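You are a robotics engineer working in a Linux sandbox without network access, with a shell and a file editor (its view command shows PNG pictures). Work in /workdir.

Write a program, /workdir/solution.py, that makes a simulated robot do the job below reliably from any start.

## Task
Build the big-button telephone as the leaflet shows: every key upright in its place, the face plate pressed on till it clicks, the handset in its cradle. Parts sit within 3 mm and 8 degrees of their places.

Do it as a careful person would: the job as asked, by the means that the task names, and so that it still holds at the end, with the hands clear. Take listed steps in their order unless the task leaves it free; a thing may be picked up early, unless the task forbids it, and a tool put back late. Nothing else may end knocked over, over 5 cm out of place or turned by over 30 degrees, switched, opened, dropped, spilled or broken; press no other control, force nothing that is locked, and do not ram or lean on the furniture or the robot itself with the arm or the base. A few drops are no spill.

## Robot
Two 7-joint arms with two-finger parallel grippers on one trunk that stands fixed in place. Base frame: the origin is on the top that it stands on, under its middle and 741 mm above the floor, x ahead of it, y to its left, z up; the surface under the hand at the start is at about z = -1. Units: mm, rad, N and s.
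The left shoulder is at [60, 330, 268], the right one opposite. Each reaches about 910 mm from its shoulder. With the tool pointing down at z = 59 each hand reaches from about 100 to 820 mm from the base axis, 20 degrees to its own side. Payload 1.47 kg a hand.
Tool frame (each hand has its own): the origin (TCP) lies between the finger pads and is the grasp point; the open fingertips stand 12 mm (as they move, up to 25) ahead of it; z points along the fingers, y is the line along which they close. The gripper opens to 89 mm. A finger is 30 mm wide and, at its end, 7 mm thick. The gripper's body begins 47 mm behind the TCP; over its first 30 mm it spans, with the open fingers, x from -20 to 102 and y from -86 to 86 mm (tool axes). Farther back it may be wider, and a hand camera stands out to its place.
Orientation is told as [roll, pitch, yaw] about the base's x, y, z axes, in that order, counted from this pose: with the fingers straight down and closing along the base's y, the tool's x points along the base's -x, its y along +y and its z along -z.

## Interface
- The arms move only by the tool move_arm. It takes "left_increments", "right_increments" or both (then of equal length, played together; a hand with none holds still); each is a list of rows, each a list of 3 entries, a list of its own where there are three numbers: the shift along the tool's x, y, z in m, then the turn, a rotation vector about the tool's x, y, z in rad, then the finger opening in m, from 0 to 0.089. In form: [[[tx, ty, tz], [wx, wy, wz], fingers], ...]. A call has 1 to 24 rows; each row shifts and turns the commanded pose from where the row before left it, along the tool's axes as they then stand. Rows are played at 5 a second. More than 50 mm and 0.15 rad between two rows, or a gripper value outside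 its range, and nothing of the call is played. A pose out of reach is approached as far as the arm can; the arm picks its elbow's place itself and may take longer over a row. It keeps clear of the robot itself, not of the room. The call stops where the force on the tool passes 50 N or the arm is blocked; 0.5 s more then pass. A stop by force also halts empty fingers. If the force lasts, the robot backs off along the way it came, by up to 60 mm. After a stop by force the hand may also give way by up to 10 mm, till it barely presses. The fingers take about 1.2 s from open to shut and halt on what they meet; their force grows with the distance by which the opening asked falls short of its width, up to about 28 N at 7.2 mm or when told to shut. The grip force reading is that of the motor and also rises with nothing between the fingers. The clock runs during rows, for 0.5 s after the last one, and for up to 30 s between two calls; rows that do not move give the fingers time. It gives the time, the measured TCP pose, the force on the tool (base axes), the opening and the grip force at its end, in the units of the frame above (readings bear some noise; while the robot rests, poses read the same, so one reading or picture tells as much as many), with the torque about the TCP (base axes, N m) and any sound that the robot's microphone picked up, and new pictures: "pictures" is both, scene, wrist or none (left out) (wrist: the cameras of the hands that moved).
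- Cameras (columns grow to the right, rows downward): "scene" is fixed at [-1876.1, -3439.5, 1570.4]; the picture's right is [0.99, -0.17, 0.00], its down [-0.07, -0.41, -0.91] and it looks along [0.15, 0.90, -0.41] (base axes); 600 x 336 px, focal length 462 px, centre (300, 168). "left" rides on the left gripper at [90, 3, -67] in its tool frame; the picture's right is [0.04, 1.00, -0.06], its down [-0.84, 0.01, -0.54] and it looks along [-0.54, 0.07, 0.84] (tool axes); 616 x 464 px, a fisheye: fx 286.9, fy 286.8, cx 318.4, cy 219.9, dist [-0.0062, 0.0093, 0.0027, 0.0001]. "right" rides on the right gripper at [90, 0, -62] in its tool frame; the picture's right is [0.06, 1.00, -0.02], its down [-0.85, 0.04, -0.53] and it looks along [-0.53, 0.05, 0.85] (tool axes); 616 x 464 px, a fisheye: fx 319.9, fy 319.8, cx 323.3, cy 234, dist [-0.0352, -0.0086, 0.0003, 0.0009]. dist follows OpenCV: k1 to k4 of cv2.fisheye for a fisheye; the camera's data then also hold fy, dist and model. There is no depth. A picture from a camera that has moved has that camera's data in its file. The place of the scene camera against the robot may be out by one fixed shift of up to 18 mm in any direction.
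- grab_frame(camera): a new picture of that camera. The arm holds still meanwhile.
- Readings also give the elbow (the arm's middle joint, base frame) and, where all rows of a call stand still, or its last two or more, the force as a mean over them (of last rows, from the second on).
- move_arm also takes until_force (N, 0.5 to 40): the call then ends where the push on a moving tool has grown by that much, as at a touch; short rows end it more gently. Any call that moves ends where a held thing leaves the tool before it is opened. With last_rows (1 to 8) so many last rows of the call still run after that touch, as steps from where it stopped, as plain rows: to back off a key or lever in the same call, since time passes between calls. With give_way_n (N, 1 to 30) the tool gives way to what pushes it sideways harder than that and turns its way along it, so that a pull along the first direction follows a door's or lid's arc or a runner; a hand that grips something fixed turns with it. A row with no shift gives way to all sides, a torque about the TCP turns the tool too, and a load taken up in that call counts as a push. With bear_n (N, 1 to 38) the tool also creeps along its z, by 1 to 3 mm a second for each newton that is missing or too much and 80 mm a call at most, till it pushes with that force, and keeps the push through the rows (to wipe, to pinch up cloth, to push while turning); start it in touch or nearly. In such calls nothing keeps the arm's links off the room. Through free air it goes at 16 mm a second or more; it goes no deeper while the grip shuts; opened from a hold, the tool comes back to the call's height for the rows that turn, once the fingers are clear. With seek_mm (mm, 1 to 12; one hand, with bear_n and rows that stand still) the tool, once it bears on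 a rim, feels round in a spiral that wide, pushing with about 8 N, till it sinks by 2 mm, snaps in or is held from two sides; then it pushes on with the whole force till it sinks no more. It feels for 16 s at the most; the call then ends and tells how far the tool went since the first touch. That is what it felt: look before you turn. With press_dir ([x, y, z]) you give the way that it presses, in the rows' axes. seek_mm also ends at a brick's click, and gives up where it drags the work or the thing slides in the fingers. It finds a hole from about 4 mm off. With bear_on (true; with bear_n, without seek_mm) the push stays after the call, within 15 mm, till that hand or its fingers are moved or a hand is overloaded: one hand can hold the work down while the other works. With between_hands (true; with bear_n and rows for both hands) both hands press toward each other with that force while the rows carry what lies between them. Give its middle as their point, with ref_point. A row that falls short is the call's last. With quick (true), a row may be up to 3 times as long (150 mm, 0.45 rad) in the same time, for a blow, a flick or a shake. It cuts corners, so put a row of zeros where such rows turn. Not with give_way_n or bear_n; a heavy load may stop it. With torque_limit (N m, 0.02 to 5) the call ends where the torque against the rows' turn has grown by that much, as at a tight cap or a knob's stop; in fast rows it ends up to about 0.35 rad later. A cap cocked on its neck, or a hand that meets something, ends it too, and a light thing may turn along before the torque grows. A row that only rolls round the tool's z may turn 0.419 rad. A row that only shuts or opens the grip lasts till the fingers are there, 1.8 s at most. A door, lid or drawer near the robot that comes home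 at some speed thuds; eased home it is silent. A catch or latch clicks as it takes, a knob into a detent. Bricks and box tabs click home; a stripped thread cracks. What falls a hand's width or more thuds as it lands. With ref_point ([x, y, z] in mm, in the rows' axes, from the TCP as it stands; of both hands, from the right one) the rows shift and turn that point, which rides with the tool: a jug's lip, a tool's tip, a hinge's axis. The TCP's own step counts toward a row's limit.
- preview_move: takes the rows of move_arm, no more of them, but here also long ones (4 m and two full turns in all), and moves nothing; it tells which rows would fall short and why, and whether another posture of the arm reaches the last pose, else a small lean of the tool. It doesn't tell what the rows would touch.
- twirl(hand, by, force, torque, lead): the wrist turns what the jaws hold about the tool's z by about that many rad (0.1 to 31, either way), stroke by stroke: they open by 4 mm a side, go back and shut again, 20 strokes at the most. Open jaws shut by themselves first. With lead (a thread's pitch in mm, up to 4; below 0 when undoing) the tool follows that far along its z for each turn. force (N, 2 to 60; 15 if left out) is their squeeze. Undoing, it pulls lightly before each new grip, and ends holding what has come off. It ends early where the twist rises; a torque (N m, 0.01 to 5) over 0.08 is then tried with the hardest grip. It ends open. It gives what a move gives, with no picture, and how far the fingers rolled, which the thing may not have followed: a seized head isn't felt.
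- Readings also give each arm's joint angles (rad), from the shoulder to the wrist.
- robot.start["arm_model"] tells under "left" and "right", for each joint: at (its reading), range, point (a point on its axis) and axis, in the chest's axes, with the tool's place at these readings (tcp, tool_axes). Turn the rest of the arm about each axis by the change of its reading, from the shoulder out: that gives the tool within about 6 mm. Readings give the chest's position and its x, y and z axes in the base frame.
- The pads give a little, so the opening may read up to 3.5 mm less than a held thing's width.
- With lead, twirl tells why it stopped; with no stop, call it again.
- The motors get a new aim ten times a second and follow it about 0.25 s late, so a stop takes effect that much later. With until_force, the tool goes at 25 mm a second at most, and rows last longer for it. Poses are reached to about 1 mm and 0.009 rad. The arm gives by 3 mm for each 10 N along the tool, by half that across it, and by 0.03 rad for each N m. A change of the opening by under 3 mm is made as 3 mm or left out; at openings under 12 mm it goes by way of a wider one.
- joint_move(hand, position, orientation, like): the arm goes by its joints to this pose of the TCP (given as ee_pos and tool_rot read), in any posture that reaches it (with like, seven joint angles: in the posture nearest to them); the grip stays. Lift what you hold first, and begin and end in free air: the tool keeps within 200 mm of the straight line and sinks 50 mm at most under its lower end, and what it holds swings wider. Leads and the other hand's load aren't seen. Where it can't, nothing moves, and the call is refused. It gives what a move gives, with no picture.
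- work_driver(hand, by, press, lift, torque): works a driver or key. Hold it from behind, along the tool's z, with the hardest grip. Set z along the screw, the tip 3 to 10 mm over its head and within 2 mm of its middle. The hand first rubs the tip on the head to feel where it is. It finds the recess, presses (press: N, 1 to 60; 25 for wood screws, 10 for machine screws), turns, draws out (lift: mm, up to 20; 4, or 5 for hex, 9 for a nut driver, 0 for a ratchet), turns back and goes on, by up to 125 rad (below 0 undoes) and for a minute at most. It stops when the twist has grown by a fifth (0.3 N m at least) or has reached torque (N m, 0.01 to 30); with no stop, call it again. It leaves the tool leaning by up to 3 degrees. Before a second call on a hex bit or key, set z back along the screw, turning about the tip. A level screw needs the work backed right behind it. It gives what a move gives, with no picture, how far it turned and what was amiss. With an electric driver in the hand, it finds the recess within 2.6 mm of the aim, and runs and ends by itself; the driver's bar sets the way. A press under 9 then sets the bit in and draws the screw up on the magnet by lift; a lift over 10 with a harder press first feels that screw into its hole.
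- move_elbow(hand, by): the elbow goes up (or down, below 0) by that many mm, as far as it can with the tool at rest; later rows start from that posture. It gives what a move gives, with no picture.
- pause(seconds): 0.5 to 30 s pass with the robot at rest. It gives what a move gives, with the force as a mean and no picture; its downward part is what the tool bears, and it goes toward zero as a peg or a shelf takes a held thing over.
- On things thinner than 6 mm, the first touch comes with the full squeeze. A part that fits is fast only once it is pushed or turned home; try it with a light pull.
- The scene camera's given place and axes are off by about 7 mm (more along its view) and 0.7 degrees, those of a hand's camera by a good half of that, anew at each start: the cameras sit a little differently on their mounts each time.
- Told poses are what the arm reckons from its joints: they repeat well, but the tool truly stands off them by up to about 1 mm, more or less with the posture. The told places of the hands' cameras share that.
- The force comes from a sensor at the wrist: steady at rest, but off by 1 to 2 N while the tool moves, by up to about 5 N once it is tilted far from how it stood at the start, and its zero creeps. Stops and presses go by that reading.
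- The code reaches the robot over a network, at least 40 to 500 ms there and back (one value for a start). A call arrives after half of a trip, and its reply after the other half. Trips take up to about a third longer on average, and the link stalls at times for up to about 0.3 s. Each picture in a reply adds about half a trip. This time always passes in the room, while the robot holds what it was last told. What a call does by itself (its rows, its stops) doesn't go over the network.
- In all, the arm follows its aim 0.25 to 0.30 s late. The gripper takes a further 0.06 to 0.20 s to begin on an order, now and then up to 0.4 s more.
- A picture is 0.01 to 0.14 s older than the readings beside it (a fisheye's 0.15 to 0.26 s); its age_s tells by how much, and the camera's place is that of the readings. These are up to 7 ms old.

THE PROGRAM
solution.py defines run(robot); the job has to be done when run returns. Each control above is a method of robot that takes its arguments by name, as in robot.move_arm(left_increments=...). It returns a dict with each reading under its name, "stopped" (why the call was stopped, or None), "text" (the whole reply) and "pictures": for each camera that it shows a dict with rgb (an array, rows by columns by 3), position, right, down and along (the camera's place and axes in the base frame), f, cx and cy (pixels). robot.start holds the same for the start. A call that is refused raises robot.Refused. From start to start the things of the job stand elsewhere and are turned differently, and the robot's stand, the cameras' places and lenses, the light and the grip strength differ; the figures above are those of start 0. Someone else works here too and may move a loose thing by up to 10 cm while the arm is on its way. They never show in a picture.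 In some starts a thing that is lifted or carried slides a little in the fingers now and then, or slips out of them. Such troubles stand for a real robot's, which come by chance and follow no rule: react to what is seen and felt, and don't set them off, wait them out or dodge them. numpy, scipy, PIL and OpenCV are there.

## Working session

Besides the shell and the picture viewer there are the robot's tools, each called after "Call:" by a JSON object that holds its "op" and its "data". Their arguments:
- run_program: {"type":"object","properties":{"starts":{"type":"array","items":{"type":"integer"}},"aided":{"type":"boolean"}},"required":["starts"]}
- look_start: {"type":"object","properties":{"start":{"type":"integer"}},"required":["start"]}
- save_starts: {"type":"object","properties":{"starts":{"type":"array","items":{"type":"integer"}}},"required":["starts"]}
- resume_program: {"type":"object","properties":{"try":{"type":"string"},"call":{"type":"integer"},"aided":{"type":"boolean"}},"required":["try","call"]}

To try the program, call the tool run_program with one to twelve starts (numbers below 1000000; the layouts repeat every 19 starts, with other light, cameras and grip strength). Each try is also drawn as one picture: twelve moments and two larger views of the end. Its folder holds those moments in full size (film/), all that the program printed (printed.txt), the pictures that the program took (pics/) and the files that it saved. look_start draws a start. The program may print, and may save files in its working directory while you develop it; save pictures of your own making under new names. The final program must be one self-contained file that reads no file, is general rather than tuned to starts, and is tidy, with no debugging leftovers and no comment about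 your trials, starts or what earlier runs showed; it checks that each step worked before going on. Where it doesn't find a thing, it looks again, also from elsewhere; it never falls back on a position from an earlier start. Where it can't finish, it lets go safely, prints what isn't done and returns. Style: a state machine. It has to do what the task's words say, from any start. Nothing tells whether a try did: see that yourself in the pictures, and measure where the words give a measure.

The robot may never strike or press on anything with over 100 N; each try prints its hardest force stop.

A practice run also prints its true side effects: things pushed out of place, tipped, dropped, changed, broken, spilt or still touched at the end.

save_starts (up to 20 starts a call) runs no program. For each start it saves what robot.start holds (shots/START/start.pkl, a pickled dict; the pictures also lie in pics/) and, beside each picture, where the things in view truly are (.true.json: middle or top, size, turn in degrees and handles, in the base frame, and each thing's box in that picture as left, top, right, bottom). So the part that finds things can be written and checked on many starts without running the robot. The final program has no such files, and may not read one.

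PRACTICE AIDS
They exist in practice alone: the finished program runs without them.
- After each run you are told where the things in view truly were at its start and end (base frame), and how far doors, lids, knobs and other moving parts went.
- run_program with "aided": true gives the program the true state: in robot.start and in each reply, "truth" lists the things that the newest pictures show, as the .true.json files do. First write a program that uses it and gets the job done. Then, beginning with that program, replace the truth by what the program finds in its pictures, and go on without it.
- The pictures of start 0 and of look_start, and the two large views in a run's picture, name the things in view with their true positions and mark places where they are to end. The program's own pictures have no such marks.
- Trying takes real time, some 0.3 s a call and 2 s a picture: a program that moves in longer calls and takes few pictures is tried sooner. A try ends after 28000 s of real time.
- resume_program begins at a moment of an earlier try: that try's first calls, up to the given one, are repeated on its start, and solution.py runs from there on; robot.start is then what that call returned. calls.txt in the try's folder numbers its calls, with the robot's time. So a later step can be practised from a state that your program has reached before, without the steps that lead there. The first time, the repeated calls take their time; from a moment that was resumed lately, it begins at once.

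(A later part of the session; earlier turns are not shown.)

View /workdir/view/a.png

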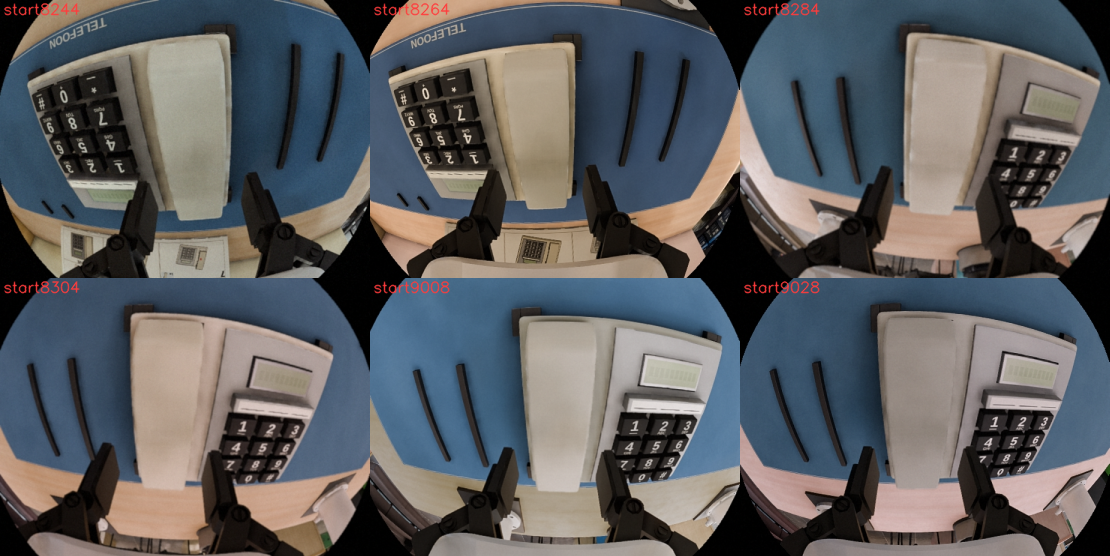

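Call:
{"op": "run_program", "data": {"starts": [9048,9068,9088,9108,9128,9148]}}

```text
start 9048: the program ran to its end; ended at 998 s after 569 calls; force stops 0; side effects: none; picture: runs/050_start9048/film.png
truly, at the start (base frame, mm): telephone circuit board middle [444.0, -197.0, 12.0], turned -58.0 degrees; display module middle [465.0, -376.0, 9.0], turned 78.0 degrees; speaker capsule middle [486.0, 251.0, 6.0], turned 65.0 degrees; one keycap middle [228.0, -87.0, 7.0], turned 80.0 degrees; two keycap middle [249.0, -360.0, 7.0], turned -23.0 degrees; three keycap middle [409.0, -104.0, 7.0], turned 43.0 degrees; four keycap middle [410.0, -402.0, 7.0], turned 168.0 degrees; five keycap middle [195.0, -301.0, 7.0], turned 67.0 degrees; six keycap middle [343.0, -185.0, 7.0], turned 171.0 degrees; seven keycap middle [493.0, -61.0, 7.0], turned -179.0 degrees; eight keycap middle [202.0, -251.0, 7.0], turned 2.0 degrees; nine keycap middle [309.0, -304.0, 7.0], turned -78.0 degrees; star keycap middle [204.0, -367.0, 7.0], turned 17.0 degrees; zero keycap middle [78.0, -173.0, 0.0], turned -171.0 degrees; hash keycap middle [311.0, -178.0, 7.0], turned -100.0 degrees; cordless handset middle [370.0, 361.0, 20.0], turned 76.0 degrees
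truly, at the end (base frame, mm): telephone circuit board middle [397.0, -3.0, 15.0], turned -97.0 degrees; display module middle [398.0, -3.0, 20.0], turned 83.0 degrees; speaker capsule middle [357.0, 100.0, 26.0], turned 28.0 degrees; one keycap middle [353.0, 33.0, 28.0], turned -97.0 degrees; two keycap middle [349.0, 2.0, 29.0], turned -97.0 degrees; three keycap middle [346.0, -28.0, 28.0], turned -96.0 degrees; four keycap middle [329.0, 36.0, 29.0], turned -97.0 degrees; five keycap middle [325.0, 5.0, 28.0], turned -97.0 degrees; six keycap middle [322.0, -25.0, 28.0], turned -97.0 degrees; seven keycap middle [305.0, 38.0, 28.0], turned -97.0 degrees; eight keycap middle [302.0, 8.0, 28.0], turned -97.0 degrees; nine keycap middle [298.0, -22.0, 28.0], turned -97.0 degrees; star keycap middle [281.0, 41.0, 28.0], turned -97.0 degrees; zero keycap middle [277.0, 11.0, 28.0], turned -97.0 degrees; hash keycap middle [274.0, -19.0, 28.0], turned -97.0 degrees; cordless handset middle [356.0, 100.0, 33.0], turned 83.0 degrees
key 6, insert: it is caught in the housing

start 9068: the program ran to its end; ended at 879 s after 584 calls; force stops 0; side effects: none; picture: runs/050_start9068/film.png
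truly, at the start (base frame, mm): telephone circuit board middle [479.0, -116.0, 11.0], turned -93.0 degrees; display module middle [465.0, -305.0, 8.0], turned 36.0 degrees; speaker capsule middle [475.0, 360.0, 5.0], turned 4.0 degrees; one keycap middle [459.0, 37.0, 6.0], turned -66.0 degrees; two keycap middle [319.0, -49.0, 6.0], turned 163.0 degrees; three keycap middle [394.0, -207.0, 6.0], turned -19.0 degrees; five keycap middle [509.0, -212.0, 6.0], turned 55.0 degrees; six keycap middle [489.0, -15.0, 6.0], turned 123.0 degrees; seven keycap middle [200.0, -146.0, 6.0], turned 110.0 degrees; eight keycap middle [467.0, 185.0, 6.0], turned 64.0 degrees; star keycap middle [312.0, -167.0, 6.0], turned 5.0 degrees; hash keycap middle [132.0, -225.0, -2.0], turned 81.0 degrees; cordless handset middle [345.0, 500.0, 20.0], turned -69.0 degrees; face plate middle [311.0, 316.0, 15.0], turned -88.0 degrees; telephone leaflet middle [633.0, 133.0, 119.0], turned -89.0 degrees; telephone base middle [330.0, 106.0, 16.0], turned -90.0 degrees
truly, at the end (base frame, mm): display module middle [387.0, 72.0, 20.0], turned 90.0 degrees; speaker capsule middle [330.0, 175.0, 26.0], turned -38.0 degrees; one keycap middle [335.0, 104.0, 29.0], turned -90.0 degrees; two keycap middle [335.0, 71.0, 29.0], turned -90.0 degrees; three keycap middle [335.0, 39.0, 29.0], turned -90.0 degrees; four keycap middle [309.0, 103.0, 29.0], turned -90.0 degrees; five keycap middle [309.0, 71.0, 29.0], turned -90.0 degrees; six keycap middle [309.0, 39.0, 29.0], turned -89.0 degrees; seven keycap middle [283.0, 103.0, 29.0], turned -90.0 degrees; eight keycap middle [283.0, 70.0, 29.0], turned -90.0 degrees; nine keycap middle [283.0, 38.0, 29.0], turned -90.0 degrees; star keycap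 middle [257.0, 103.0, 29.0], turned -90.0 degrees; zero keycap middle [258.0, 70.0, 29.0], turned -90.0 degrees; hash keycap middle [258.0, 38.0, 29.0], turned -90.0 degrees; cordless handset middle [330.0, 175.0, 34.0], turned -90.0 degrees; face plate middle [331.0, 71.0, 30.0], turned -90.0 degrees
key 4, pick: the fingers met something
key 6, pick: it has moved

start 9088: the program ran to its end; ended at 157 s after 67 calls; force stops 0; side effects: none; picture: runs/050_start9088/film.png
truly, at the start (base frame, mm): telephone circuit board middle [484.0, -220.0, 10.0], turned -141.0 degrees; display module middle [376.0, -427.0, 7.0], turned -103.0 degrees; speaker capsule middle [433.0, 262.0, 4.0], turned -108.0 degrees; one keycap middle [331.0, -169.0, 5.0], turned 71.0 degrees; two keycap middle [456.0, 95.0, 5.0], turned 52.0 degrees; three keycap middle [226.0, -317.0, 5.0], turned -153.0 degrees; four keycap middle [199.0, -258.0, -2.0], turned 42.0 degrees; five keycap middle [443.0, -408.0, 5.0], turned 137.0 degrees; six keycap middle [335.0, -231.0, 5.0], turned 55.0 degrees; seven keycap middle [299.0, -425.0, 5.0], turned 79.0 degrees; eight keycap middle [518.0, -425.0, 5.0], turned 128.0 degrees; nine keycap middle [273.0, -224.0, 5.0], turned -146.0 degrees; star keycap middle [223.0, -129.0, 5.0], turned 32.0 degrees; zero keycap middle [389.0, -144.0, 5.0], turned 132.0 degrees; hash keycap middle [136.0, -272.0, -2.0], turned -99.0 degrees; cordless handset middle [314.0, 410.0, 16.0], turned -117.0 degrees
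truly, at the end (base frame, mm): telephone circuit board middle [484.0, -220.0, 10.0], turned -141.0 degrees; display module middle [376.0, -427.0, 7.0], turned -103.0 degrees; speaker capsule middle [433.0, 262.0, 4.0], turned -108.0 degrees; one keycap middle [331.0, -169.0, 5.0], turned 71.0 degrees; two keycap middle [456.0, 95.0, 5.0], turned 52.0 degrees; three keycap middle [226.0, -317.0, 5.0], turned -153.0 degrees; four keycap middle [199.0, -258.0, -2.0], turned 42.0 degrees; five keycap middle [443.0, -408.0, 5.0], turned 137.0 degrees; six keycap middle [335.0, -231.0, 5.0], turned 55.0 degrees; seven keycap middle [299.0, -425.0, 5.0], turned 79.0 degrees; eight keycap middle [518.0, -425.0, 5.0], turned 128.0 degrees; nine keycap middle [273.0, -224.0, 5.0], turned -146.0 degrees; star keycap middle [224.0, -129.0, 5.0], turned 32.0 degrees; zero keycap middle [389.0, -144.0, 5.0], turned 132.0 degrees; hash keycap middle [136.0, -272.0, -2.0], turned -99.0 degrees; cordless handset middle [314.0, 410.0, 16.0], turned -117.0 degrees
circuit board, inspect: out of reach
circuit board, inspect: out of reach
circuit board, inspect: out of reach
circuit board, inspect: out of reach
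circuit board, inspect: out of reach
circuit board, inspect: out of reach
circuit board, inspect: out of reach
circuit board, inspect: out of reach
circuit board, inspect: out of reach
circuit board, inspect: out of reach
circuit board, inspect: out of reach
circuit board, inspect: out of reach
circuit board, inspect: out of reach
circuit board, inspect: out of reach
circuit board, inspect: out of reach
Not done: the circuit board is not in its place.
Not done: the speaker is not in its place.
Not done: the display is not in its place.
Not done: the key 1 is not in its place.
Not done: the key 2 is not in its place.
Not done: the key 3 is not in its place.
Not done: the key 4 is not in its place.
Not done: the key 5 is not in its place.
Not done: the key 6 is not in its place.
Not done: the key 7 is not in its place.
Not done: the key 8 is not in its place.
Not done: the key 9 is not in its place.
Not done: the key * is not in its place.
Not done: the key 0 is not in its place.
Not done: the key # is not in its place.
Not done: the face plate is not in its place.
Not done: the handset is not in its place.

start 9108: the program ran to its end; ended at 937 s after 587 calls; force stops 0; side effects: none; picture: runs/050_start9108/film.png
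truly, at the start (base frame, mm): telephone circuit board middle [464.0, -160.0, 11.0], turned 88.0 degrees; display module middle [483.0, -361.0, 8.0], turned -13.0 degrees; speaker capsule middle [422.0, 248.0, 5.0], turned -113.0 degrees; one keycap middle [244.0, -308.0, 6.0], turned 125.0 degrees; two keycap middle [349.0, -284.0, 6.0], turned -12.0 degrees; three keycap middle [197.0, -105.0, 6.0], turned 81.0 degrees; four keycap middle [260.0, -250.0, 6.0], turned -70.0 degrees; five keycap middle [446.0, -19.0, 6.0], turned -179.0 degrees; six keycap middle [321.0, -379.0, 6.0], turned 48.0 degrees; seven keycap middle [394.0, -80.0, 6.0], turned 22.0 degrees; eight keycap middle [352.0, -79.0, 6.0], turned -177.0 degrees; nine keycap middle [227.0, -199.0, 6.0], turned 3.0 degrees; star keycap middle [447.0, 70.0, 6.0], turned 67.0 degrees; zero keycap middle [265.0, -371.0, 6.0], turned -124.0 degrees; hash keycap middle [409.0, -320.0, 6.0], turned -62.0 degrees; cordless handset middle [380.0, 406.0, 19.0], turned -89.0 degrees
truly, at the end (base frame, mm): telephone circuit board middle [358.0, 25.0, 14.0], turned -85.0 degrees; display module middle [358.0, 25.0, 20.0], turned 95.0 degrees; speaker capsule middle [295.0, 120.0, 26.0], turned -108.0 degrees; one keycap middle [305.0, 51.0, 28.0], turned -86.0 degrees; two keycap middle [308.0, 20.0, 28.0], turned -85.0 degrees; three keycap middle [310.0, -11.0, 28.0], turned -85.0 degrees; four keycap middle [281.0, 50.0, 28.0], turned -85.0 degrees; five keycap middle [283.0, 18.0, 28.0], turned -85.0 degrees; six keycap middle [286.0, -13.0, 28.0], turned -85.0 degrees; seven keycap middle [256.0, 48.0, 28.0], turned -85.0 degrees; eight keycap middle [258.0, 17.0, 28.0], turned -85.0 degrees;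 nine keycap middle [261.0, -16.0, 28.0], turned -85.0 degrees; star keycap middle [231.0, 45.0, 28.0], turned -85.0 degrees; zero keycap middle [234.0, 14.0, 28.0], turned -85.0 degrees; hash keycap middle [236.0, -17.0, 28.0], turned -85.0 degrees; cordless handset middle [295.0, 120.0, 33.0], turned -85.0 degrees
key 3, insert: it is caught in the housing
key 9, pick: it has moved

start 9128: the program ran to its end; ended at 1065 s after 568 calls; force stops 0; side effects: none; picture: runs/050_start9128/film.png
truly, at the start (base frame, mm): telephone circuit board middle [445.0, -142.0, 17.0], turned 110.0 degrees; display module middle [387.0, -373.0, 15.0], turned -4.0 degrees; speaker capsule middle [505.0, 292.0, 11.0], turned 37.0 degrees; one keycap middle [260.0, -343.0, 13.0], turned 109.0 degrees; two keycap middle [474.0, 49.0, 13.0], turned 23.0 degrees; three keycap middle [195.0, -178.0, 13.0], turned -33.0 degrees; four keycap middle [343.0, -83.0, 13.0], turned -151.0 degrees; five keycap middle [312.0, -307.0, 13.0], turned 166.0 degrees; six keycap middle [97.0, -166.0, 5.0], turned -131.0 degrees; seven keycap middle [420.0, -329.0, 13.0], turned 65.0 degrees; eight keycap middle [458.0, -35.0, 13.0], turned 71.0 degrees; nine keycap middle [82.0, -44.0, 5.0], turned 111.0 degrees; star keycap middle [217.0, -282.0, 13.0], turned -31.0 degrees; zero keycap middle [475.0, 110.0, 13.0], turned -8.0 degrees; hash keycap middle [163.0, -220.0, 5.0], turned 111.0 degrees; cordless handset middle [386.0, 417.0, 26.0], turned -104.0 degrees
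truly, at the end (base frame, mm): telephone circuit board middle [389.0, 36.0, 20.0], turned -95.0 degrees; display module middle [389.0, 36.0, 26.0], turned 84.0 degrees; speaker capsule middle [346.0, 140.0, 32.0], turned -5.0 degrees; one keycap middle [343.0, 72.0, 34.0], turned -96.0 degrees; two keycap middle [340.0, 41.0, 34.0], turned -95.0 degrees; three keycap middle [338.0, 10.0, 34.0], turned -95.0 degrees; four keycap middle [319.0, 74.0, 34.0], turned -95.0 degrees; five keycap middle [316.0, 43.0, 34.0], turned -95.0 degrees; six keycap middle [313.0, 12.0, 34.0], turned -95.0 degrees; seven keycap middle [295.0, 76.0, 34.0], turned -96.0 degrees; eight keycap middle [292.0, 46.0, 34.0], turned -95.0 degrees; nine keycap middle [289.0, 15.0, 34.0], turned -95.0 degrees; star keycap middle [270.0, 78.0, 34.0], turned -96.0 degrees; zero keycap middle [268.0, 48.0, 34.0], turned -96.0 degrees; hash keycap middle [265.0, 17.0, 34.0], turned -96.0 degrees; cordless handset middle [345.0, 140.0, 39.0], turned 85.0 degrees

start 9148: the program ran to its end; ended at 1020 s after 577 calls; force stops 0; side effects: none; picture: runs/050_start9148/film.png
truly, at the start (base frame, mm): telephone circuit board middle [450.0, -131.0, 11.0], turned 82.0 degrees; display module middle [440.0, -241.0, 8.0], turned 127.0 degrees; speaker capsule middle [497.0, 305.0, 5.0], turned -159.0 degrees; one keycap middle [517.0, -387.0, -1.0], turned -155.0 degrees; two keycap middle [241.0, -309.0, 6.0], turned -114.0 degrees; three keycap middle [453.0, 4.0, 6.0], turned -14.0 degrees; four keycap middle [88.0, -193.0, -1.0], turned -160.0 degrees; five keycap middle [183.0, -58.0, 6.0], turned -46.0 degrees; six keycap middle [280.0, -358.0, 6.0], turned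 138.0 degrees; seven keycap middle [301.0, -157.0, 6.0], turned 116.0 degrees; eight keycap middle [366.0, -78.0, 6.0], turned -116.0 degrees; nine keycap middle [210.0, -165.0, 6.0], turned -54.0 degrees; star keycap middle [468.0, 74.0, 6.0], turned -129.0 degrees; zero keycap middle [89.0, -145.0, -1.0], turned -154.0 degrees; hash keycap middle [310.0, -326.0, 6.0], turned -39.0 degrees; cordless handset middle [296.0, 485.0, 16.0], turned -67.0 degrees
truly, at the end (base frame, mm): display module middle [366.0, 46.0, 19.0], turned 90.0 degrees; speaker capsule middle [313.0, 144.0, 25.0], turned 157.0 degrees; one keycap middle [316.0, 77.0, 27.0], turned -90.0 degrees; two keycap middle [316.0, 46.0, 28.0], turned -90.0 degrees; three keycap middle [316.0, 15.0, 27.0], turned -90.0 degrees; four keycap middle [292.0, 77.0, 27.0], turned -91.0 degrees; five keycap middle [292.0, 46.0, 27.0], turned -90.0 degrees; six keycap middle [292.0, 15.0, 27.0], turned -90.0 degrees; seven keycap middle [268.0, 77.0, 27.0], turned -90.0 degrees; eight keycap middle [268.0, 46.0, 27.0], turned -91.0 degrees; nine keycap middle [268.0, 15.0, 27.0], turned -90.0 degrees; star keycap middle [244.0, 77.0, 27.0], turned -90.0 degrees; zero keycap middle [244.0, 46.0, 27.0], turned -90.0 degrees; hash keycap middle [243.0, 16.0, 27.0], turned -90.0 degrees; cordless handset middle [313.0, 144.0, 32.0], turned -89.0 degrees; face plate middle [312.0, 46.0, 28.0], turned -91.0 degrees
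key 4, pick: it has moved
```

```bash
cd /workdir; cat src/60_pilot.py; cat runs/050_start9088/calls.txt | tail -45; ls runs/050_start9088/pics
```

```text
# --------------------------------------------------------------------------- planning

CRUISE_HEIGHT = 52.0
SIDESTEPS = [np.zeros(3)] + [length * spin(k * np.pi / 4)[0] for length in (20, 40, 60) for k in range(8)]
OPEN_MIDDLE = (290.0, 0.0)
HUBS = [(), (OPEN_MIDDLE,), ((330.0, 170.0),), ((330.0, -170.0),), ((200.0, 110.0),), ((200.0, -110.0),)]


def with_costs(choices, extra_cost):
    """Adds a cost to each of these sorted (cost, choice) pairs and sorts them anew, only as far as they are needed."""
    queue = []
    for order, (cost, choice) in enumerate(choices):
        while queue and queue[0][0] <= cost:
            yield heapq.heappop(queue)[::2]
        heapq.heappush(queue, (cost + extra_cost(choice), order, choice))
    yield from (entry[::2] for entry in sorted(queue) if np.isfinite(entry[0]))


class Grasp:
    """A way to hold a part: `held` is its pose in the tool's frame. A rough one is good only for setting it aside."""

    def __init__(self, arm, part, held, width, rough):
        self.arm, self.part, self.held, self.width, self.rough = arm, part, held, width, rough
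        self.opening, self.free_force = WIDE_OPEN, None

    def tool_for(self, pose):
        """Where the tool is when the part has this pose."""
        return pose @ self.held.inverse()

    @property
    def lean(self):
        """The tool's lean when the part is upright."""
        return np.arctan2(self.held.R[0, 2], -self.held.R[2, 2])

    @property
    def resting_tool(self):
        """The tool's axes, at yaw zero, that bring the part as nearly upright as the hand can."""
        middle = (min(LEANS) + max(LEANS)) / 2
        return Pose(R=tool_axes(0.0, np.clip(middle + wrap(self.lean - middle), min(LEANS), max(LEANS))))

    @property
    def length(self):
        """How far the part stretches along the pads."""
        return abs(self.held.R[0]) @ self.part.size

    @property
    def is_held_back(self):
        return self.arm.force[2] < self.free_force[2] - 1.6

    def likeness(self, other):
        """1 for the same grasp, less for another one with the same hand, and 0 with the other hand."""
        alike = norm(turn_vector(self.held.R @ other.held.R.T)) < 0.1
        return (self.arm is other.arm) * (1.0 if alike else 0.3)

    def close_on(self, pose):
        """The fingers, closing on a part that lay at this pose, have centred it and turned it square to them."""
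        change = self.arm.pose.inverse() @ pose @ self.held.inverse()
        pads = (tip_length(self.width) - 4) * UP
        pitch = turn(turn_vector(change.R) * (0, 1, 0))
        self.held = Pose(change(pads) * (1, 0, 1), pitch) @ Pose(-pads) @ self.held

    def slides(self):
        """Poses that the part may have taken between the fingers, the likeliest first."""
        pads = Pose((tip_length(self.width) - 4) * UP)
        shifts = [x for x in (0, 10, -10, 20, -20, 30, -30) if abs(x) < 5 + self.length / 3]
        for pitch, z, x in itertools.product((0.0, 0.17, -0.17, 0.35, -0.35), (0, 8), shifts):
            yield pads @ Pose((x, 0, z), turn((0.0, pitch, 0.0))) @ pads.inverse() @ self.held

    def points(self):
        load = [block.surface(18.0) for block in self.part.blocks(self.held)]
        return np.vstack([hand_points(round(self.width)), *load])


class Planner:
    """Chooses ways and grasps that the arms can follow and that keep clear of what is on the bench."""

    def __init__(self, bench):
        self.bench = bench

    def aloft(self, pose, points, height=CRUISE_HEIGHT):
        """The pose, raised until the points pass over all that lies on the table."""
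        floor = self.bench.housing.floor if self.bench.housing else 0.0
        return pose.raised(max(0.0, floor + height - pose(points)[:, 2].min()))

    def way_out(self, pose, points):
        """The nearest pose aloft, and well clear of the fixtures, to which the way is straight; or None."""
        aloft, points = self.aloft(pose, points), pose(points)
        near = [fixture for fixture in self.bench.fixtures if clearance(points, [fixture]) < 80]
        for sidestep in SIDESTEPS:
            shift = aloft.p + sidestep - pose.p
            if all(clearance(points + share * shift, near) > 3 + 7 * share for share in (1.0, 0.25, 0.5, 0.75)):
                return aloft.moved(sidestep)
        return None

    def is_free(self, arm, pose, points, margin=6.0):
        return arm.reach_margin(pose) > 0 and clearance(pose(points), self.bench.fixtures) > margin

    def sweep(self, arm, start, end, hubs):
        """Poses from start to end by way of the hubs, with the last joint turning evenly."""
        corners = np.array([start.p, *[(x, y, (start.p[2] + end.p[2]) / 2) for x, y in hubs], end.p])
        lengths = np.r_[0, np.cumsum(norm(np.diff(corners, axis=0), axis=1) + 1e-6)]
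        (lean, yaw), (last_lean, _) = lean_and_yaw(start.R @ FINGERS_DOWN), lean_and_yaw(end.R @ FINGERS_DOWN)
        twist = arm.twist_after(arm.twist_now(), end) - arm.twist_now()

        def pose_at(share):
            place = [np.interp(share * lengths[-1], lengths, values) for values in corners.T]
            leaning = turn(lean + share * (last_lean - lean))
            swing = wrap(arm.heading(Pose(place, leaning @ FINGERS_DOWN)) - arm.heading(start))
            return Pose(place, leaning @ tool_axes(yaw + swing + share * twist))

        shares = np.linspace(0, 1, 25)
        fine = [pose_at(share) for share in shares]
        rows = np.r_[0, np.cumsum([max(norm(b.p - a.p) / 40, norm(turn_vector(b.R @ a.R.T)) / 0.135, 1e-6)
                                   for a, b in zip(fine, fine[1:])])]
        return [pose_at(share) for share in np.interp(np.linspace(0, rows[-1], int(rows[-1]) + 2), rows, shares)]

    def route(self, arm, target, points):
        """The poses of a way to the target for a tool with these points, or None."""
        start, end = (self.way_out(pose, points) or self.aloft(pose, points) for pose in (arm.aim, target))
        margin = min(6.0, *(clearance(pose(points), self.bench.fixtures) - 1 for pose in (start, end)))
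        previews = 0
        for extra, hubs in itertools.product((0.0, 70.0, 220.0), HUBS):
            way = [self.aloft(pose.raised(-extra), points).raised(extra) for pose in self.sweep(arm, start, end, hubs)]
            if all(self.is_free(arm, pose, points, margin) for pose in way[1:]):
                poses = arm.line(*way, target, step=45.0)
                if arm.can_follow(poses):
                    return poses
                previews += 1
                if previews == 3:
                    break
        return None

    def placings(self, grasp, twist):
        """The part's poses in its seat that the arm can give it, the one with the least turning first."""
        arm, found = grasp.arm, []
        for yaw in grasp.part.TURNS:
            tool = grasp.tool_for(self.bench.seat(grasp.part) @ Pose(R=spin(yaw)))
            if abs(arm.twist(tool)) < EASY_TWIST and self.is_free(arm, tool, hand_points(round(grasp.width))):
                found.append((abs(arm.twist(tool) - twist), yaw))
        return sorted(found)

    def grasps(self, part, arms, busy_arm):
        """The ways to take a part from where it lies, the best first."""
        pose = part.pose
        near = [block for block in self.bench.low_obstacles(part) if block.distance(pose.p) < 170]
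        near.append(Box((-300, -300, -50), (300, 300, -1), Pose(pose.p).at_height(part.lowest(pose))))
        choices = sorted(((cost + 1.5 * (arm is not busy_arm), Grasp(arm, part, tool.inverse() @ pose, width, rough))
                          for tool, width, cost, rough in part.holds() for arm in arms), key=lambda choice: choice[0])
        choices = with_costs(choices, lambda grasp: self.effort(grasp, grasp.tool_for(pose)))
        return (grasp for _, grasp in with_costs(choices, lambda grasp: self.fit_in(grasp, grasp.tool_for(pose), near)))

    def effort(self, grasp, tool):
        """How awkward a grasp is for the arm, from the taking to the putting down."""
        arm = grasp.arm
        twist, margin = arm.twist(tool), arm.reach_margin(tool)
        if margin <= 0 or abs(twist) >= EASY_TWIST:
            return np.inf
        placings = [] if grasp.rough else self.placings(grasp, twist)
        turning = 0.4 * abs(twist - arm.twist_now()) + (0.4 * placings[0][0] if placings else 8)
        strain = 1.6 * max(0, abs(twist) - 2.6) + max(0, 25 - margin) / 8
        regrasps = np.interp((grasp.resting_tool @ grasp.held).tilt, (0.3, 0.65, 1.45, 1.9), (0, 1, 1, 2))
        return turning + strain + 8 * regrasps + 4 * sum(map(grasp.likeness, grasp.part.failed_grasps))

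    def fit_in(self, grasp, tool, obstacles):
        """Gives a grasp the opening that leaves the fingers the most room, and tells how awkward its place is."""
        above = tool.raised(grasp.part.grip_depth + 14)
        if not self.is_free(grasp.arm, tool, hand_points(round(grasp.width)), 4.0):
            return np.inf
        openings = [round(grasp.width + gap) for gap in (16, 11, 7)]
        shut, *rooms = (clearance(tool(hand_points(opening)), obstacles) for opening in [round(grasp.width)] + openings)
        room, grasp.opening = max((min(room, shut + 1.5, 0.2 * (opening - grasp.width)), opening)
                                  for room, opening in zip(rooms, openings))
        hand = hand_points(grasp.opening)
        points = np.vstack([tool(hand), above(hand)])
        if room < -3 or clearance(points, self.bench.fixtures) < 4 or not self.way_out(above, hand):
            return np.inf
        far_out = max(0, abs(points[:, 1]).max() - 520, points[:, 0].max() - 700)
        return 2 * (3.3 - room) + 30 * (room < 0.5) + far_out / 10

    def stances(self, arm, eye, *attitudes):
        """The free ones of the tool poses that have the camera at `eye` and one of these (yaw, lean)."""
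        poses = [Pose(eye, tool_axes(*attitude)) @ Pose(-arm.camera_in_tool.p) for attitude in attitudes]
        return (pose for pose in poses if self.is_free(arm, pose, hand_points(WIDE_OPEN), 12.0))

    def sights(self, arm, spot, eye):
        """Up to three free tool poses that have the camera at `eye` and the spot well in its view."""
        def shows(pose):
            right, down, along = (pose @ arm.camera_in_tool).local(spot)
            return abs(right) < 0.75 * along and -0.55 * along < down < 0.4 * along - 0.3 * abs(right)

        def grazes_a_finger(pose):
            return any(block.placed(pose).hides(eye, spot, 14.0) for block in finger_blocks(WIDE_OPEN))

        heading = np.arctan2(eye[1] - arm.shoulder[1], eye[0] - arm.shoulder[0])
        attitudes = [(heading + arm.outward * aside, lean)
                     for lean in (0.35, 0.55, 0.0, -0.3) for aside in (0.5, 1.1, 1.8, 2.8, -0.8, -1.5, -2.4)]
        return sorted(filter(shows, self.stances(arm, eye, *attitudes)), key=grazes_a_finger)[:3]

    def viewpoints(self, grasp):
        """Poses like that of a grasp, from which the camera looks down on the part."""
        part, arm, points = grasp.part, grasp.arm, hand_points(grasp.opening)
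        tool = grasp.tool_for(part.pose)
        lean, _ = lean_and_yaw(tool.R @ FINGERS_DOWN)
        shares = max(0.0, 0.85 - grasp.length / 180), 0.3, 0.0
        for (height, righting), share in itertools.product(((115, 0.0), (165, 0.0), (205, 0.6)), shares):
            pose = tool.moved(0.0, -righting * lean)
            offset = pose(arm.camera_in_tool.p) - part.pose.p
            rise = height + part.size[2] + part.size.max() / 4 - offset[2]
            pose = self.aloft(pose.moved(np.r_[-share * offset[:2], rise]), points)
            ray = (pose @ arm.camera_in_tool).local(part.pose.p)
            if ray[2] > 0.8 * norm(ray) and self.is_free(arm, pose, points):
                yield pose

    def resting_places(self, grasp):
        """Tool poses that put the held part down on free spots of the mat, the handiest first."""
        arm, part, housing, found = grasp.arm, grasp.part, self.bench.housing, []
        obstacles, radius = self.bench.low_obstacles(part) + self.bench.fixtures, norm(part.size[:2]) / 2
        corners = part.blocks(grasp.resting_tool @ grasp.held)[0].corners
        resting = grasp.resting_tool.moved(-np.r_[corners.mean(0)[:2], grasp.resting_tool(grasp.points())[:, 2].min()])
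        for x, y in itertools.product(np.arange(-330.0, 400.0, 25.0), np.arange(-105.0, 170.0, 25.0)):
            spot = housing.spot((x, y, -Housing.SIZE[2]))
            on_mat = -housing.block(Housing.OVER_THE_MAT).distance(spot.p)
            room = min(clearance(spot.p + 6 * UP, obstacles), on_mat + 0.2 * radius) - radius
            if room < -0.4 * radius or norm((spot.p - arm.shoulder)[:2]) < 270:
                continue
            cost = 5 * self.bench.clutter(spot, radius + 10) + norm(spot.p - arm.aim.p) / 100 - min(room, 30) / 6
            for yaw in np.arange(8) * np.pi / 4:
                tool = spot @ Pose(R=spin(yaw)) @ resting
                if arm.reach_margin(tool) > 15 and abs(arm.twist(tool)) < 2.6:
                    found.append((cost + abs(arm.twist(tool) - arm.twist_now()), tool))
        for _, tool in sorted(found, key=lambda entry: entry[0]):
            if clearance(tool(grasp.points()), obstacles) > 8:
                yield tool
23 49.6 s move_arm
24 51.7 s preview_move
25 54.4 s move_arm
26 54.8 s preview_move
27 58.6 s move_arm
28 59.0 s preview_move
29 62.6 s move_arm
30 63.0 s preview_move
31 65.2 s move_arm
32 67.2 s move_arm
33 68.5 s move_arm
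34 69.5 s move_arm
35 69.8 s preview_move
36 75.3 s move_arm
37 76.9 s move_arm
38 87.0 s preview_move
39 90.2 s move_arm
40 93.2 s preview_move
41 94.8 s move_arm
42 97.6 s preview_move
43 99.2 s move_arm
44 102.0 s preview_move
45 103.5 s move_arm
46 106.3 s preview_move
47 107.9 s move_arm
48 111.0 s preview_move
49 112.6 s move_arm
50 115.7 s preview_move
51 117.3 s move_arm
52 120.3 s preview_move
53 121.9 s move_arm
54 124.9 s preview_move
55 126.5 s move_arm
56 129.6 s preview_move
57 131.1 s move_arm
58 134.4 s preview_move
59 135.9 s move_arm
60 138.7 s preview_move
61 140.3 s move_arm
62 142.9 s preview_move
63 144.5 s move_arm
64 147.3 s preview_move
65 148.9 s move_arm
66 151.8 s preview_move
67 156.9 s move_arm
000_left.json
000_left.png
000_right.json
000_right.png
000_scene.json
000_scene.png
006_left.json
006_left.png
009_left.json
009_left.png
012_left.json
012_left.png
014_left.json
014_left.png
030_right.json
030_right.png
032_right.json
032_right.png
035_right.json
035_right.png
037_right.json
037_right.png
048_right.json
048_right.png
051_right.json
051_right.png
054_right.json
054_right.png
056_right.json
056_right.png
059_right.json
059_right.png
062_right.json
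062_right.png
064_right.json
064_right.png
067_right.json
067_right.png
070_right.json
070_right.png
072_right.json
072_right.png
075_right.json
075_right.png
077_right.json
077_right.png
080_right.json
080_right.png
082_right.json
082_right.png
085_right.json
085_right.png
```

```bash
cd /workdir && cat src/50_bench.py src/40_housing.py
```

```text
# --------------------------------------------------------------------------- the work place

class Leaflet:
    """The leaflet on its easel behind the housing, which the hands have to keep clear of."""

    SIZE, SLOPE = (412.0, 297.0), turn((np.radians(59), 0.0, 0.0))
    EDGES = rectangle_edges(np.zeros(3), SIZE, ANY_CHANGE)
    LINES = np.vstack([rectangle_edges(np.array([0.0, -14.5, 0.0]), size, ANY_CHANGE)
                       for size in ((133.0, 257.0), (398.0, 85.5))])

    @classmethod
    def find(cls, view, housing):
        """Gives the room that it takes up; all of the room behind the housing if it does not show."""
        plane = housing.pose @ Pose((0.0, 290.0, 100.0), cls.SLOPE)
        (rough, scale), = find_outlines(view, np.vstack([cls.EDGES, cls.LINES]), plane, np.radians(np.arange(-6, 7)),
                                        3.0, 1, np.arange(0.9, 1.11, 0.025))
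        rough = Pose(rough.p, plane.R)

        def arrange(unknowns):
            return rough.moved(unknowns[:3], unknowns[3] * UP), scale + unknowns[4], [view.camera]

        edges = cls.EDGES[view.sees(rough(scale * cls.EDGES[:, :3]))]
        unknowns, (share,) = fit_edges([view], [edges], arrange, (8, 8, 8, 0.1, 0.02), (12, 8, 5, 3, 2))
        pose, scale, _ = arrange(unknowns)
        eye, foot = view.camera.p, pose((0.0, -scale * cls.SIZE[1] / 2, 0.0))
        stretch = (housing.floor - 6 - eye[2]) / (foot[2] - eye[2])
        pose, (x, y) = Pose(eye + stretch * (pose.p - eye), pose.R), stretch * scale * np.array(cls.SIZE) / 2 + 3
        trace("leaflet %.2f" % share, pose((0, -y + 3, 0)), "%.1f" % np.degrees(pose.yaw), round(2 * x - 6))  # DEV
        if share < 0.4:
            return Box((-900, -200, -200), (900, 160, 10), plane)
        return Box((-x, -y, -200), (x, y, 2), pose)


class Bench:
    """What is known of the housing, the parts and the things round them."""

    ROBOT_MAST = (Post((0, 0), 54, -30, 0), Post((0, 0), 49, 0, 56), Post((0, 0), 40, 56, 86),
                  Post((-88, 0), 36, 86, 125), Box((-125, -27, 86), (74, 27, 108)),
                  Box((-150, -17, 108), (17, 17, 900)))

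    def __init__(self, arms):
        self.fixtures, self.feet = list(self.ROBOT_MAST), []
        for arm in arms:
            foot = Pose(arm.shoulder).at_height(0.0)
            self.fixtures.append(Post(foot.p, 75, -30, 330))
            self.feet.append(Box((-86, -86, -20), (86, 86, 6), foot))
        self.housing = self.leaflet = self.reader = None
        self.parts, self.keys, self.overviews = [], [], []

    def lay_out(self):
        """Makes the parts, in the leaflet's order, at the housing's scale."""
        scale = self.housing.scale
        self.reader = LegendReader(scale)
        self.keys = [Key(number, scale) for number in range(12)]
        self.parts = [Board("circuit board", scale), Speaker("speaker", scale), Display("display", scale), *self.keys,
                      Plate("face plate", scale), Handset("handset", scale)]

    def find_housing_again(self, view):
        housing, before = self.housing, self.housing.pose
        for pose, _ in find_outlines(view, Housing.EDGES, before, np.arange(-0.8, 0.81, 0.05), 4.0, 3, [housing.scale]):
            housing.pose = pose
            if housing.refit([view], (10, 10, 1e-5, 0.1, 1e-5), (10, 6, 4, 2), blocks=self.seated_blocks()) > 0.6:
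                return
        housing.pose = before

    def seat(self, part):
        return self.housing.spot(part.SEAT)

    def wants_press(self, part):
        """Tells whether a part has begun to go into its seat, and pushing it there has not proved vain."""
        pose = self.seat(part).inverse() @ part.pose
        turned = min(abs(wrap(pose.yaw - yaw)) for yaw in part.TURNS)
        started = norm(pose.p[:2]) < 3 and pose.p[2] < part.ENTRY - 1.5 and turned < 0.3 and pose.tilt < 0.35
        return started and part.presses < 2

    def may_be_seated(self, view, part):
        """Tells whether a part that was lost seems to have dropped right into its seat."""
        elsewhere = part.pose and norm(part.pose.p - self.seat(part).p) > 6
        overhead = norm((view.camera.p - self.seat(part).p)[:2]) < 130
        return part.handled and part.presses < 2 and overhead and not elsewhere and self.shows_seated(view, part)

    def is_buried(self, view, part, pose):
        """Tells whether a pose would put the part behind the leaflet, into the housing's body or under the table."""
        x, y, z = self.housing.pose.local(pose.p) / self.housing.scale
        if pose.tilt > MOST_TILT and clearance(pose(part.size * UP / 2), self.housing.solids()) < part.size[2] / 3:
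            return True
        if abs(x) < Housing.SIZE[0] / 2 - 5 and abs(y) < Housing.SIZE[1] / 2 - 5:
            fits_in = part.size.max() < 50 or norm(pose.p - self.seat(part).p) < 12
            return not part.handled or z < (-14 if fits_in else -6)
        return z < -Housing.SIZE[2] - 20 or self.leaflet.hides(view.camera.p, pose.p)

    def shows_seated(self, view, part):
        """Tells whether a view shows the part within 3 mm and a few degrees of its place."""
        seat = self.seat(part)
        pose, share = part.fit(seat, [view], (0.7, 0.7, 0.7, 0.01, 0.01, 0.05), 3.0, blocks=self.seated_blocks())
        trace("check %.2f" % share, seat.inverse() @ pose, trace_error(part, seat))  # DEV
        if part in self.keys and self.reader.confirm(view, part, pose) < 0.8:
            return False
        return share > part.SHOWING and norm(pose.p - seat.p) < 3.0 and abs(wrap(pose.yaw - seat.yaw)) < 0.1

    def seated_blocks(self):
        return [block for part in self.parts if part.seated for block in part.blocks(self.seat(part))]

    def stems(self):
        return [self.housing.block(key.SEAT + key.STEM) for key in self.keys if not key.seated]

    def dark_and_pale(self, but):
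        """The blocks of all that is known on the mat but one part: those that may show dark, and the pale ones."""
        dark = self.stems() + [self.housing.block(corners) for corners in Housing.BRACKETS]
        pale = [self.housing.block(Housing.BODY)]
        for part in self.parts:
            if part is not but and (part.seated or part.pose):
                body, *raised = part.blocks(self.seat(part) if part.seated else part.pose)
                (pale if part.PALE else dark).append(body)
                dark += raised
        return dark, pale

    def low_obstacles(self, but):
        dark, (_, *pale_parts) = self.dark_and_pale(but)
        return [self.housing, *dark, *pale_parts]

    def lies_awry(self, part):
        """Tells whether the part is a key that has come down tilted or on top of something."""
        return part in self.keys and part.handled and (part.pose.tilt > 0.3 or part.pose.p[2] > self.housing.floor + 7)

    def clutter(self, spot, radius):
        """0 if the mat round a spot showed bare in an overview, and up to 1 if something lay there."""
        grid = plane_grid(spot, radius, radius, 2.0)
        blues = [view.colours(grid)[..., 2] for view in self.overviews if view.sees(spot.p[None]).all()]
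        return min([1.0] + [30 * np.mean(blue < 0.65 * np.percentile(blue, 80)) for blue in blues])

    def dark_patch(self, view, key, spot):
        """The likeliest place round a spot for a key that shows no legend, or None."""
        dark, pale = self.dark_and_pale(key)
        shades = Shades(view, np.r_[spot[:2], self.housing.pose.p[2]], 130, dark + self.fixtures + self.feet, pale)
        return next((patch for patch in shades.patches() if not key.is_ruled_out(Pose(patch))), None)

    def find_tumbled(self, views, key, spot):
        """The pose of a key that lies any way up near a spot, by views from several sides; or None."""
        dark, pale = self.dark_and_pale(key)
        solids = dark + pale[1:] + self.housing.solids() + [self.housing.block(Housing.MAT)]
        pose, scores = TumbledKey(key.size, [Shades(view, spot, 70, dark, pale) for view in views], solids).fit()
        guesses = [pose, pose @ Pose(R=spin(np.pi)), key.pose]
        fits = [key.fit(guess, views, (3, 3, 3, 0.2, 0.2, 0.2), 4.0)[0] for guess in guesses if guess]
        legends = [sorted(self.reader.confirm(view, key, fit) for view in views)[-2:] for fit in fits]
        best = np.argmax(np.sum(legends, axis=1))
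        trace("tumbled", scores, np.array(legends[best]), fits[best], trace_error(key, fits[best]))  # DEV
        self.last = scores, fits[best]  # DEV
        shape_fits = (scores > (0.1, 0.2, 0.03)).all() and scores.sum() > 0.93
        return fits[best] if shape_fits or min(legends[best]) > 0.75 else None

    def notice_overturned(self, views, part):
        """Notes where a part lies that has dropped on its side or its face, if two of the views agree on it."""
        axis = np.sign(part.ROLLS[0][0])
        for view, angle in itertools.product(views, (1.0, np.pi / 2, np.pi)):
            for level in self.levels(view, part):
                for pose, certainty in part.search(view, level, TILTS, Pose(R=turn(angle * axis))):
                    others = [other for other in views if other is not view and other.sees(pose.p[None]).all()]
                    if others and certainty > 0.8:
                        pair = [min(others, key=lambda other: norm(other.camera.p - pose.p)), view]
                        pose, share = part.fit(pose, pair, (5, 5, 10, 0.2, 0.2, 0.2), 8.0)
                        trace("overturned %.2f %.2f" % (certainty, share), pose, self.could_lie(view, part, pose)) if share > 0.6 else None  # DEV
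                        if (certainty + share) / 2 > max(part.certainty, 0.8) and self.could_lie(view, part, pose):
                            self.note(part, pose, (certainty + share) / 2)

    def levels(self, view, part):
        """The heights at which a part may lie in a view: on the mat and, if it has dropped, on the housing."""
        on_housing = part.handled and norm((self.housing.pose.p - view.camera.p)[:2]) < 210
        return [self.housing.floor] + [self.housing.pose.p[2] + 3] * bool(on_housing)

    def could_lie(self, view, part, pose):
        return not self.is_buried(view, part, pose) and not part.is_ruled_out(pose)

    def notice(self, view, parts, floor, tilts=()):
        """Notes where these parts lie, at about the height `floor`. With one key, it notes all that show."""
        if any(part in self.keys for part in parts):
            found = [self.reader.identify(view, spot, self.keys) for spot in self.reader.prints(view, floor)]
            for certainty, key, pose in sorted(found, key=lambda entry: entry[0]):
                if key and not key.seated and certainty > max(key.least_certainty, key.certainty - 0.03):
                    if not self.is_buried(view, key, pose):
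                        self.note(key, pose, certainty)
        for part in parts:
            if part not in self.keys:
                for pose, certainty in part.search(view, floor, tilts):
                    if certainty > part.least_certainty and self.could_lie(view, part, pose):
                        self.note(part, pose, certainty)
                        break

    def note(self, part, pose, certainty):
        for other in self.parts:
            if other is not part and other.pose and norm((other.pose.p - pose.p)[:2]) < 10:
                other.forget()
        trace("note", part.name, pose, "%.2f" % certainty) if not part.pose or norm(part.pose.p - pose.p) > 6 else None  # DEV
        part.pose, part.certainty = pose, certainty


# --------------------------------------------------------------------------- the housing

class Housing:
    """The telephone's base. Its frame lies in the middle of its deck; sizes are for scale 1."""

    SIZE = np.array([202.0, 188.0, 21.0])
    KEYPAD, KEY_PITCH = np.array([33.7, -33.5, 0.0]), np.array([32.0, 25.0])
    BOARD_POCKET, SPEAKER_RING = np.array([33.7, 54.9, 0.0]), np.array([-67.2, 0.1, 0.0])
    BARE_SPOT = (-29.0, -10.0, 0.0)
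    BODY = (-101, -94, -21), (101, 94, 0)
    POCKETS = [((-20, 28.1, -11.4), (87.4, 81.7, 99))] + [((-91, 40 * y, -7.7), (-43, 89 * y, 99)) for y in (-1, 1)]
    BRACKETS = [((78 * x, 71 * y, -21), (110 * x, 103 * y, -12)) for x in (-1, 1) for y in (-1, 1)]
    SOLIDS = [((-101, -94, -21), (101, 94, -8)), ((-42, -94, -21), (101, 27, 0)), ((-101, -39, -21), (0, 39, 0))]
    MAT = (-389, -134, -27), (456, 193, -21)
    OVER_THE_MAT = (-389, -134, -900), (456, 193, 900)
    EDGES = np.vstack([
        rectangle_edges(KEYPAD, KEY_PITCH * (3, 4), LIGHTER),
        rectangle_edges(BOARD_POCKET, (107.4, 53.6), LIGHTER),
        rectangle_edges(SPEAKER_RING + (0, 64.4, 0), (47.9, 48.9), LIGHTER, 4.0),
        rectangle_edges(SPEAKER_RING - (0, 64.4, 0), (47.9, 48.9), LIGHTER, 4.0),
        circle_edges(SPEAKER_RING + 3.8 * UP, 17.6, LIGHTER, 20),
        circle_edges(SPEAKER_RING + 3.8 * UP, 20.15, DARKER, 20),
        rectangle_edges(-1.5 * UP, (200.6, 187.4), DARKER, 10.0)])

    def __init__(self, pose, scale):
        self.pose, self.scale = pose, scale

    @classmethod
    def find(cls, view):
        """Searches an overview picture for the housing. Gives None if it does not show."""
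        found = []
        for pose, scale in find_outlines(view, cls.EDGES, Pose().raised(cls.SIZE[2] + 4),
                                         np.radians(np.arange(0, 360, 3.0)), 4.0, 3, (0.94, 0.98, 1.02, 1.06)):
            housing = cls(pose, scale)
            found.append((housing.refit([view], (10, 10, 0.01, 0.1, 0.05), (10, 6, 4, 2)), housing))
        share, housing = max(found, key=lambda entry: entry[0])
        trace("housing", [round(entry[0], 2) for entry in found], housing.pose, housing.scale)  # DEV
        return housing if share > 0.5 else None

    def edges_in(self, view, blocks):
        return self.EDGES[view.sees(self.pose(self.scale * self.EDGES[:, :3]), blocks)]

    def refit(self, views, leeway, radii, mount_leeway=(0.0, 0.0), blocks=(), least_share=0.0):
        """Fits the place, turn and size of the housing, and the error of the camera's mount, to the views."""
        arm = views[0].arm
        models = [self.edges_in(view, blocks) for view in views]
        if min(map(len, models)) < 40:
            return 0.0

        def arrange(unknowns):
            mount_error = arm.mount_error @ Pose(unknowns[5:8], turn(unknowns[8:]))
            return (self.pose.moved(unknowns[:3], unknowns[3] * UP), self.scale + unknowns[4],
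                    [view.told @ mount_error for view in views])

        unknowns, shares = fit_edges(views, models, arrange, np.r_[leeway, np.repeat(mount_leeway, 3)], radii)
        if min(shares) >= least_share:
            self.pose, self.scale, cameras = arrange(unknowns)
            arm.mount_error = views[0].told.inverse() @ cameras[0]
        return min(shares)

    @property
    def floor(self):
        """The height of the mat that the housing stands on."""
        return self.pose.p[2] - self.scale * self.SIZE[2]

    def block(self, corners):
        return Box(*(self.scale * np.array(corners)), self.pose)

    def distance(self, points):
        """Distance to the surface of the body with its pockets, below zero inside."""
        hollows = [-self.block(corners).distance(points) for corners in self.POCKETS]
        return np.max([self.block(self.BODY).distance(points), *hollows], axis=0)

    def solids(self):
        """The main blocks of the body, between its pockets."""
        return [self.block(corners) for corners in self.SOLIDS]

    def spot(self, point):
        """The frame, with the housing's axes, at a point of its drawing."""
        return self.pose @ Pose(self.scale * np.asarray(point))
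```

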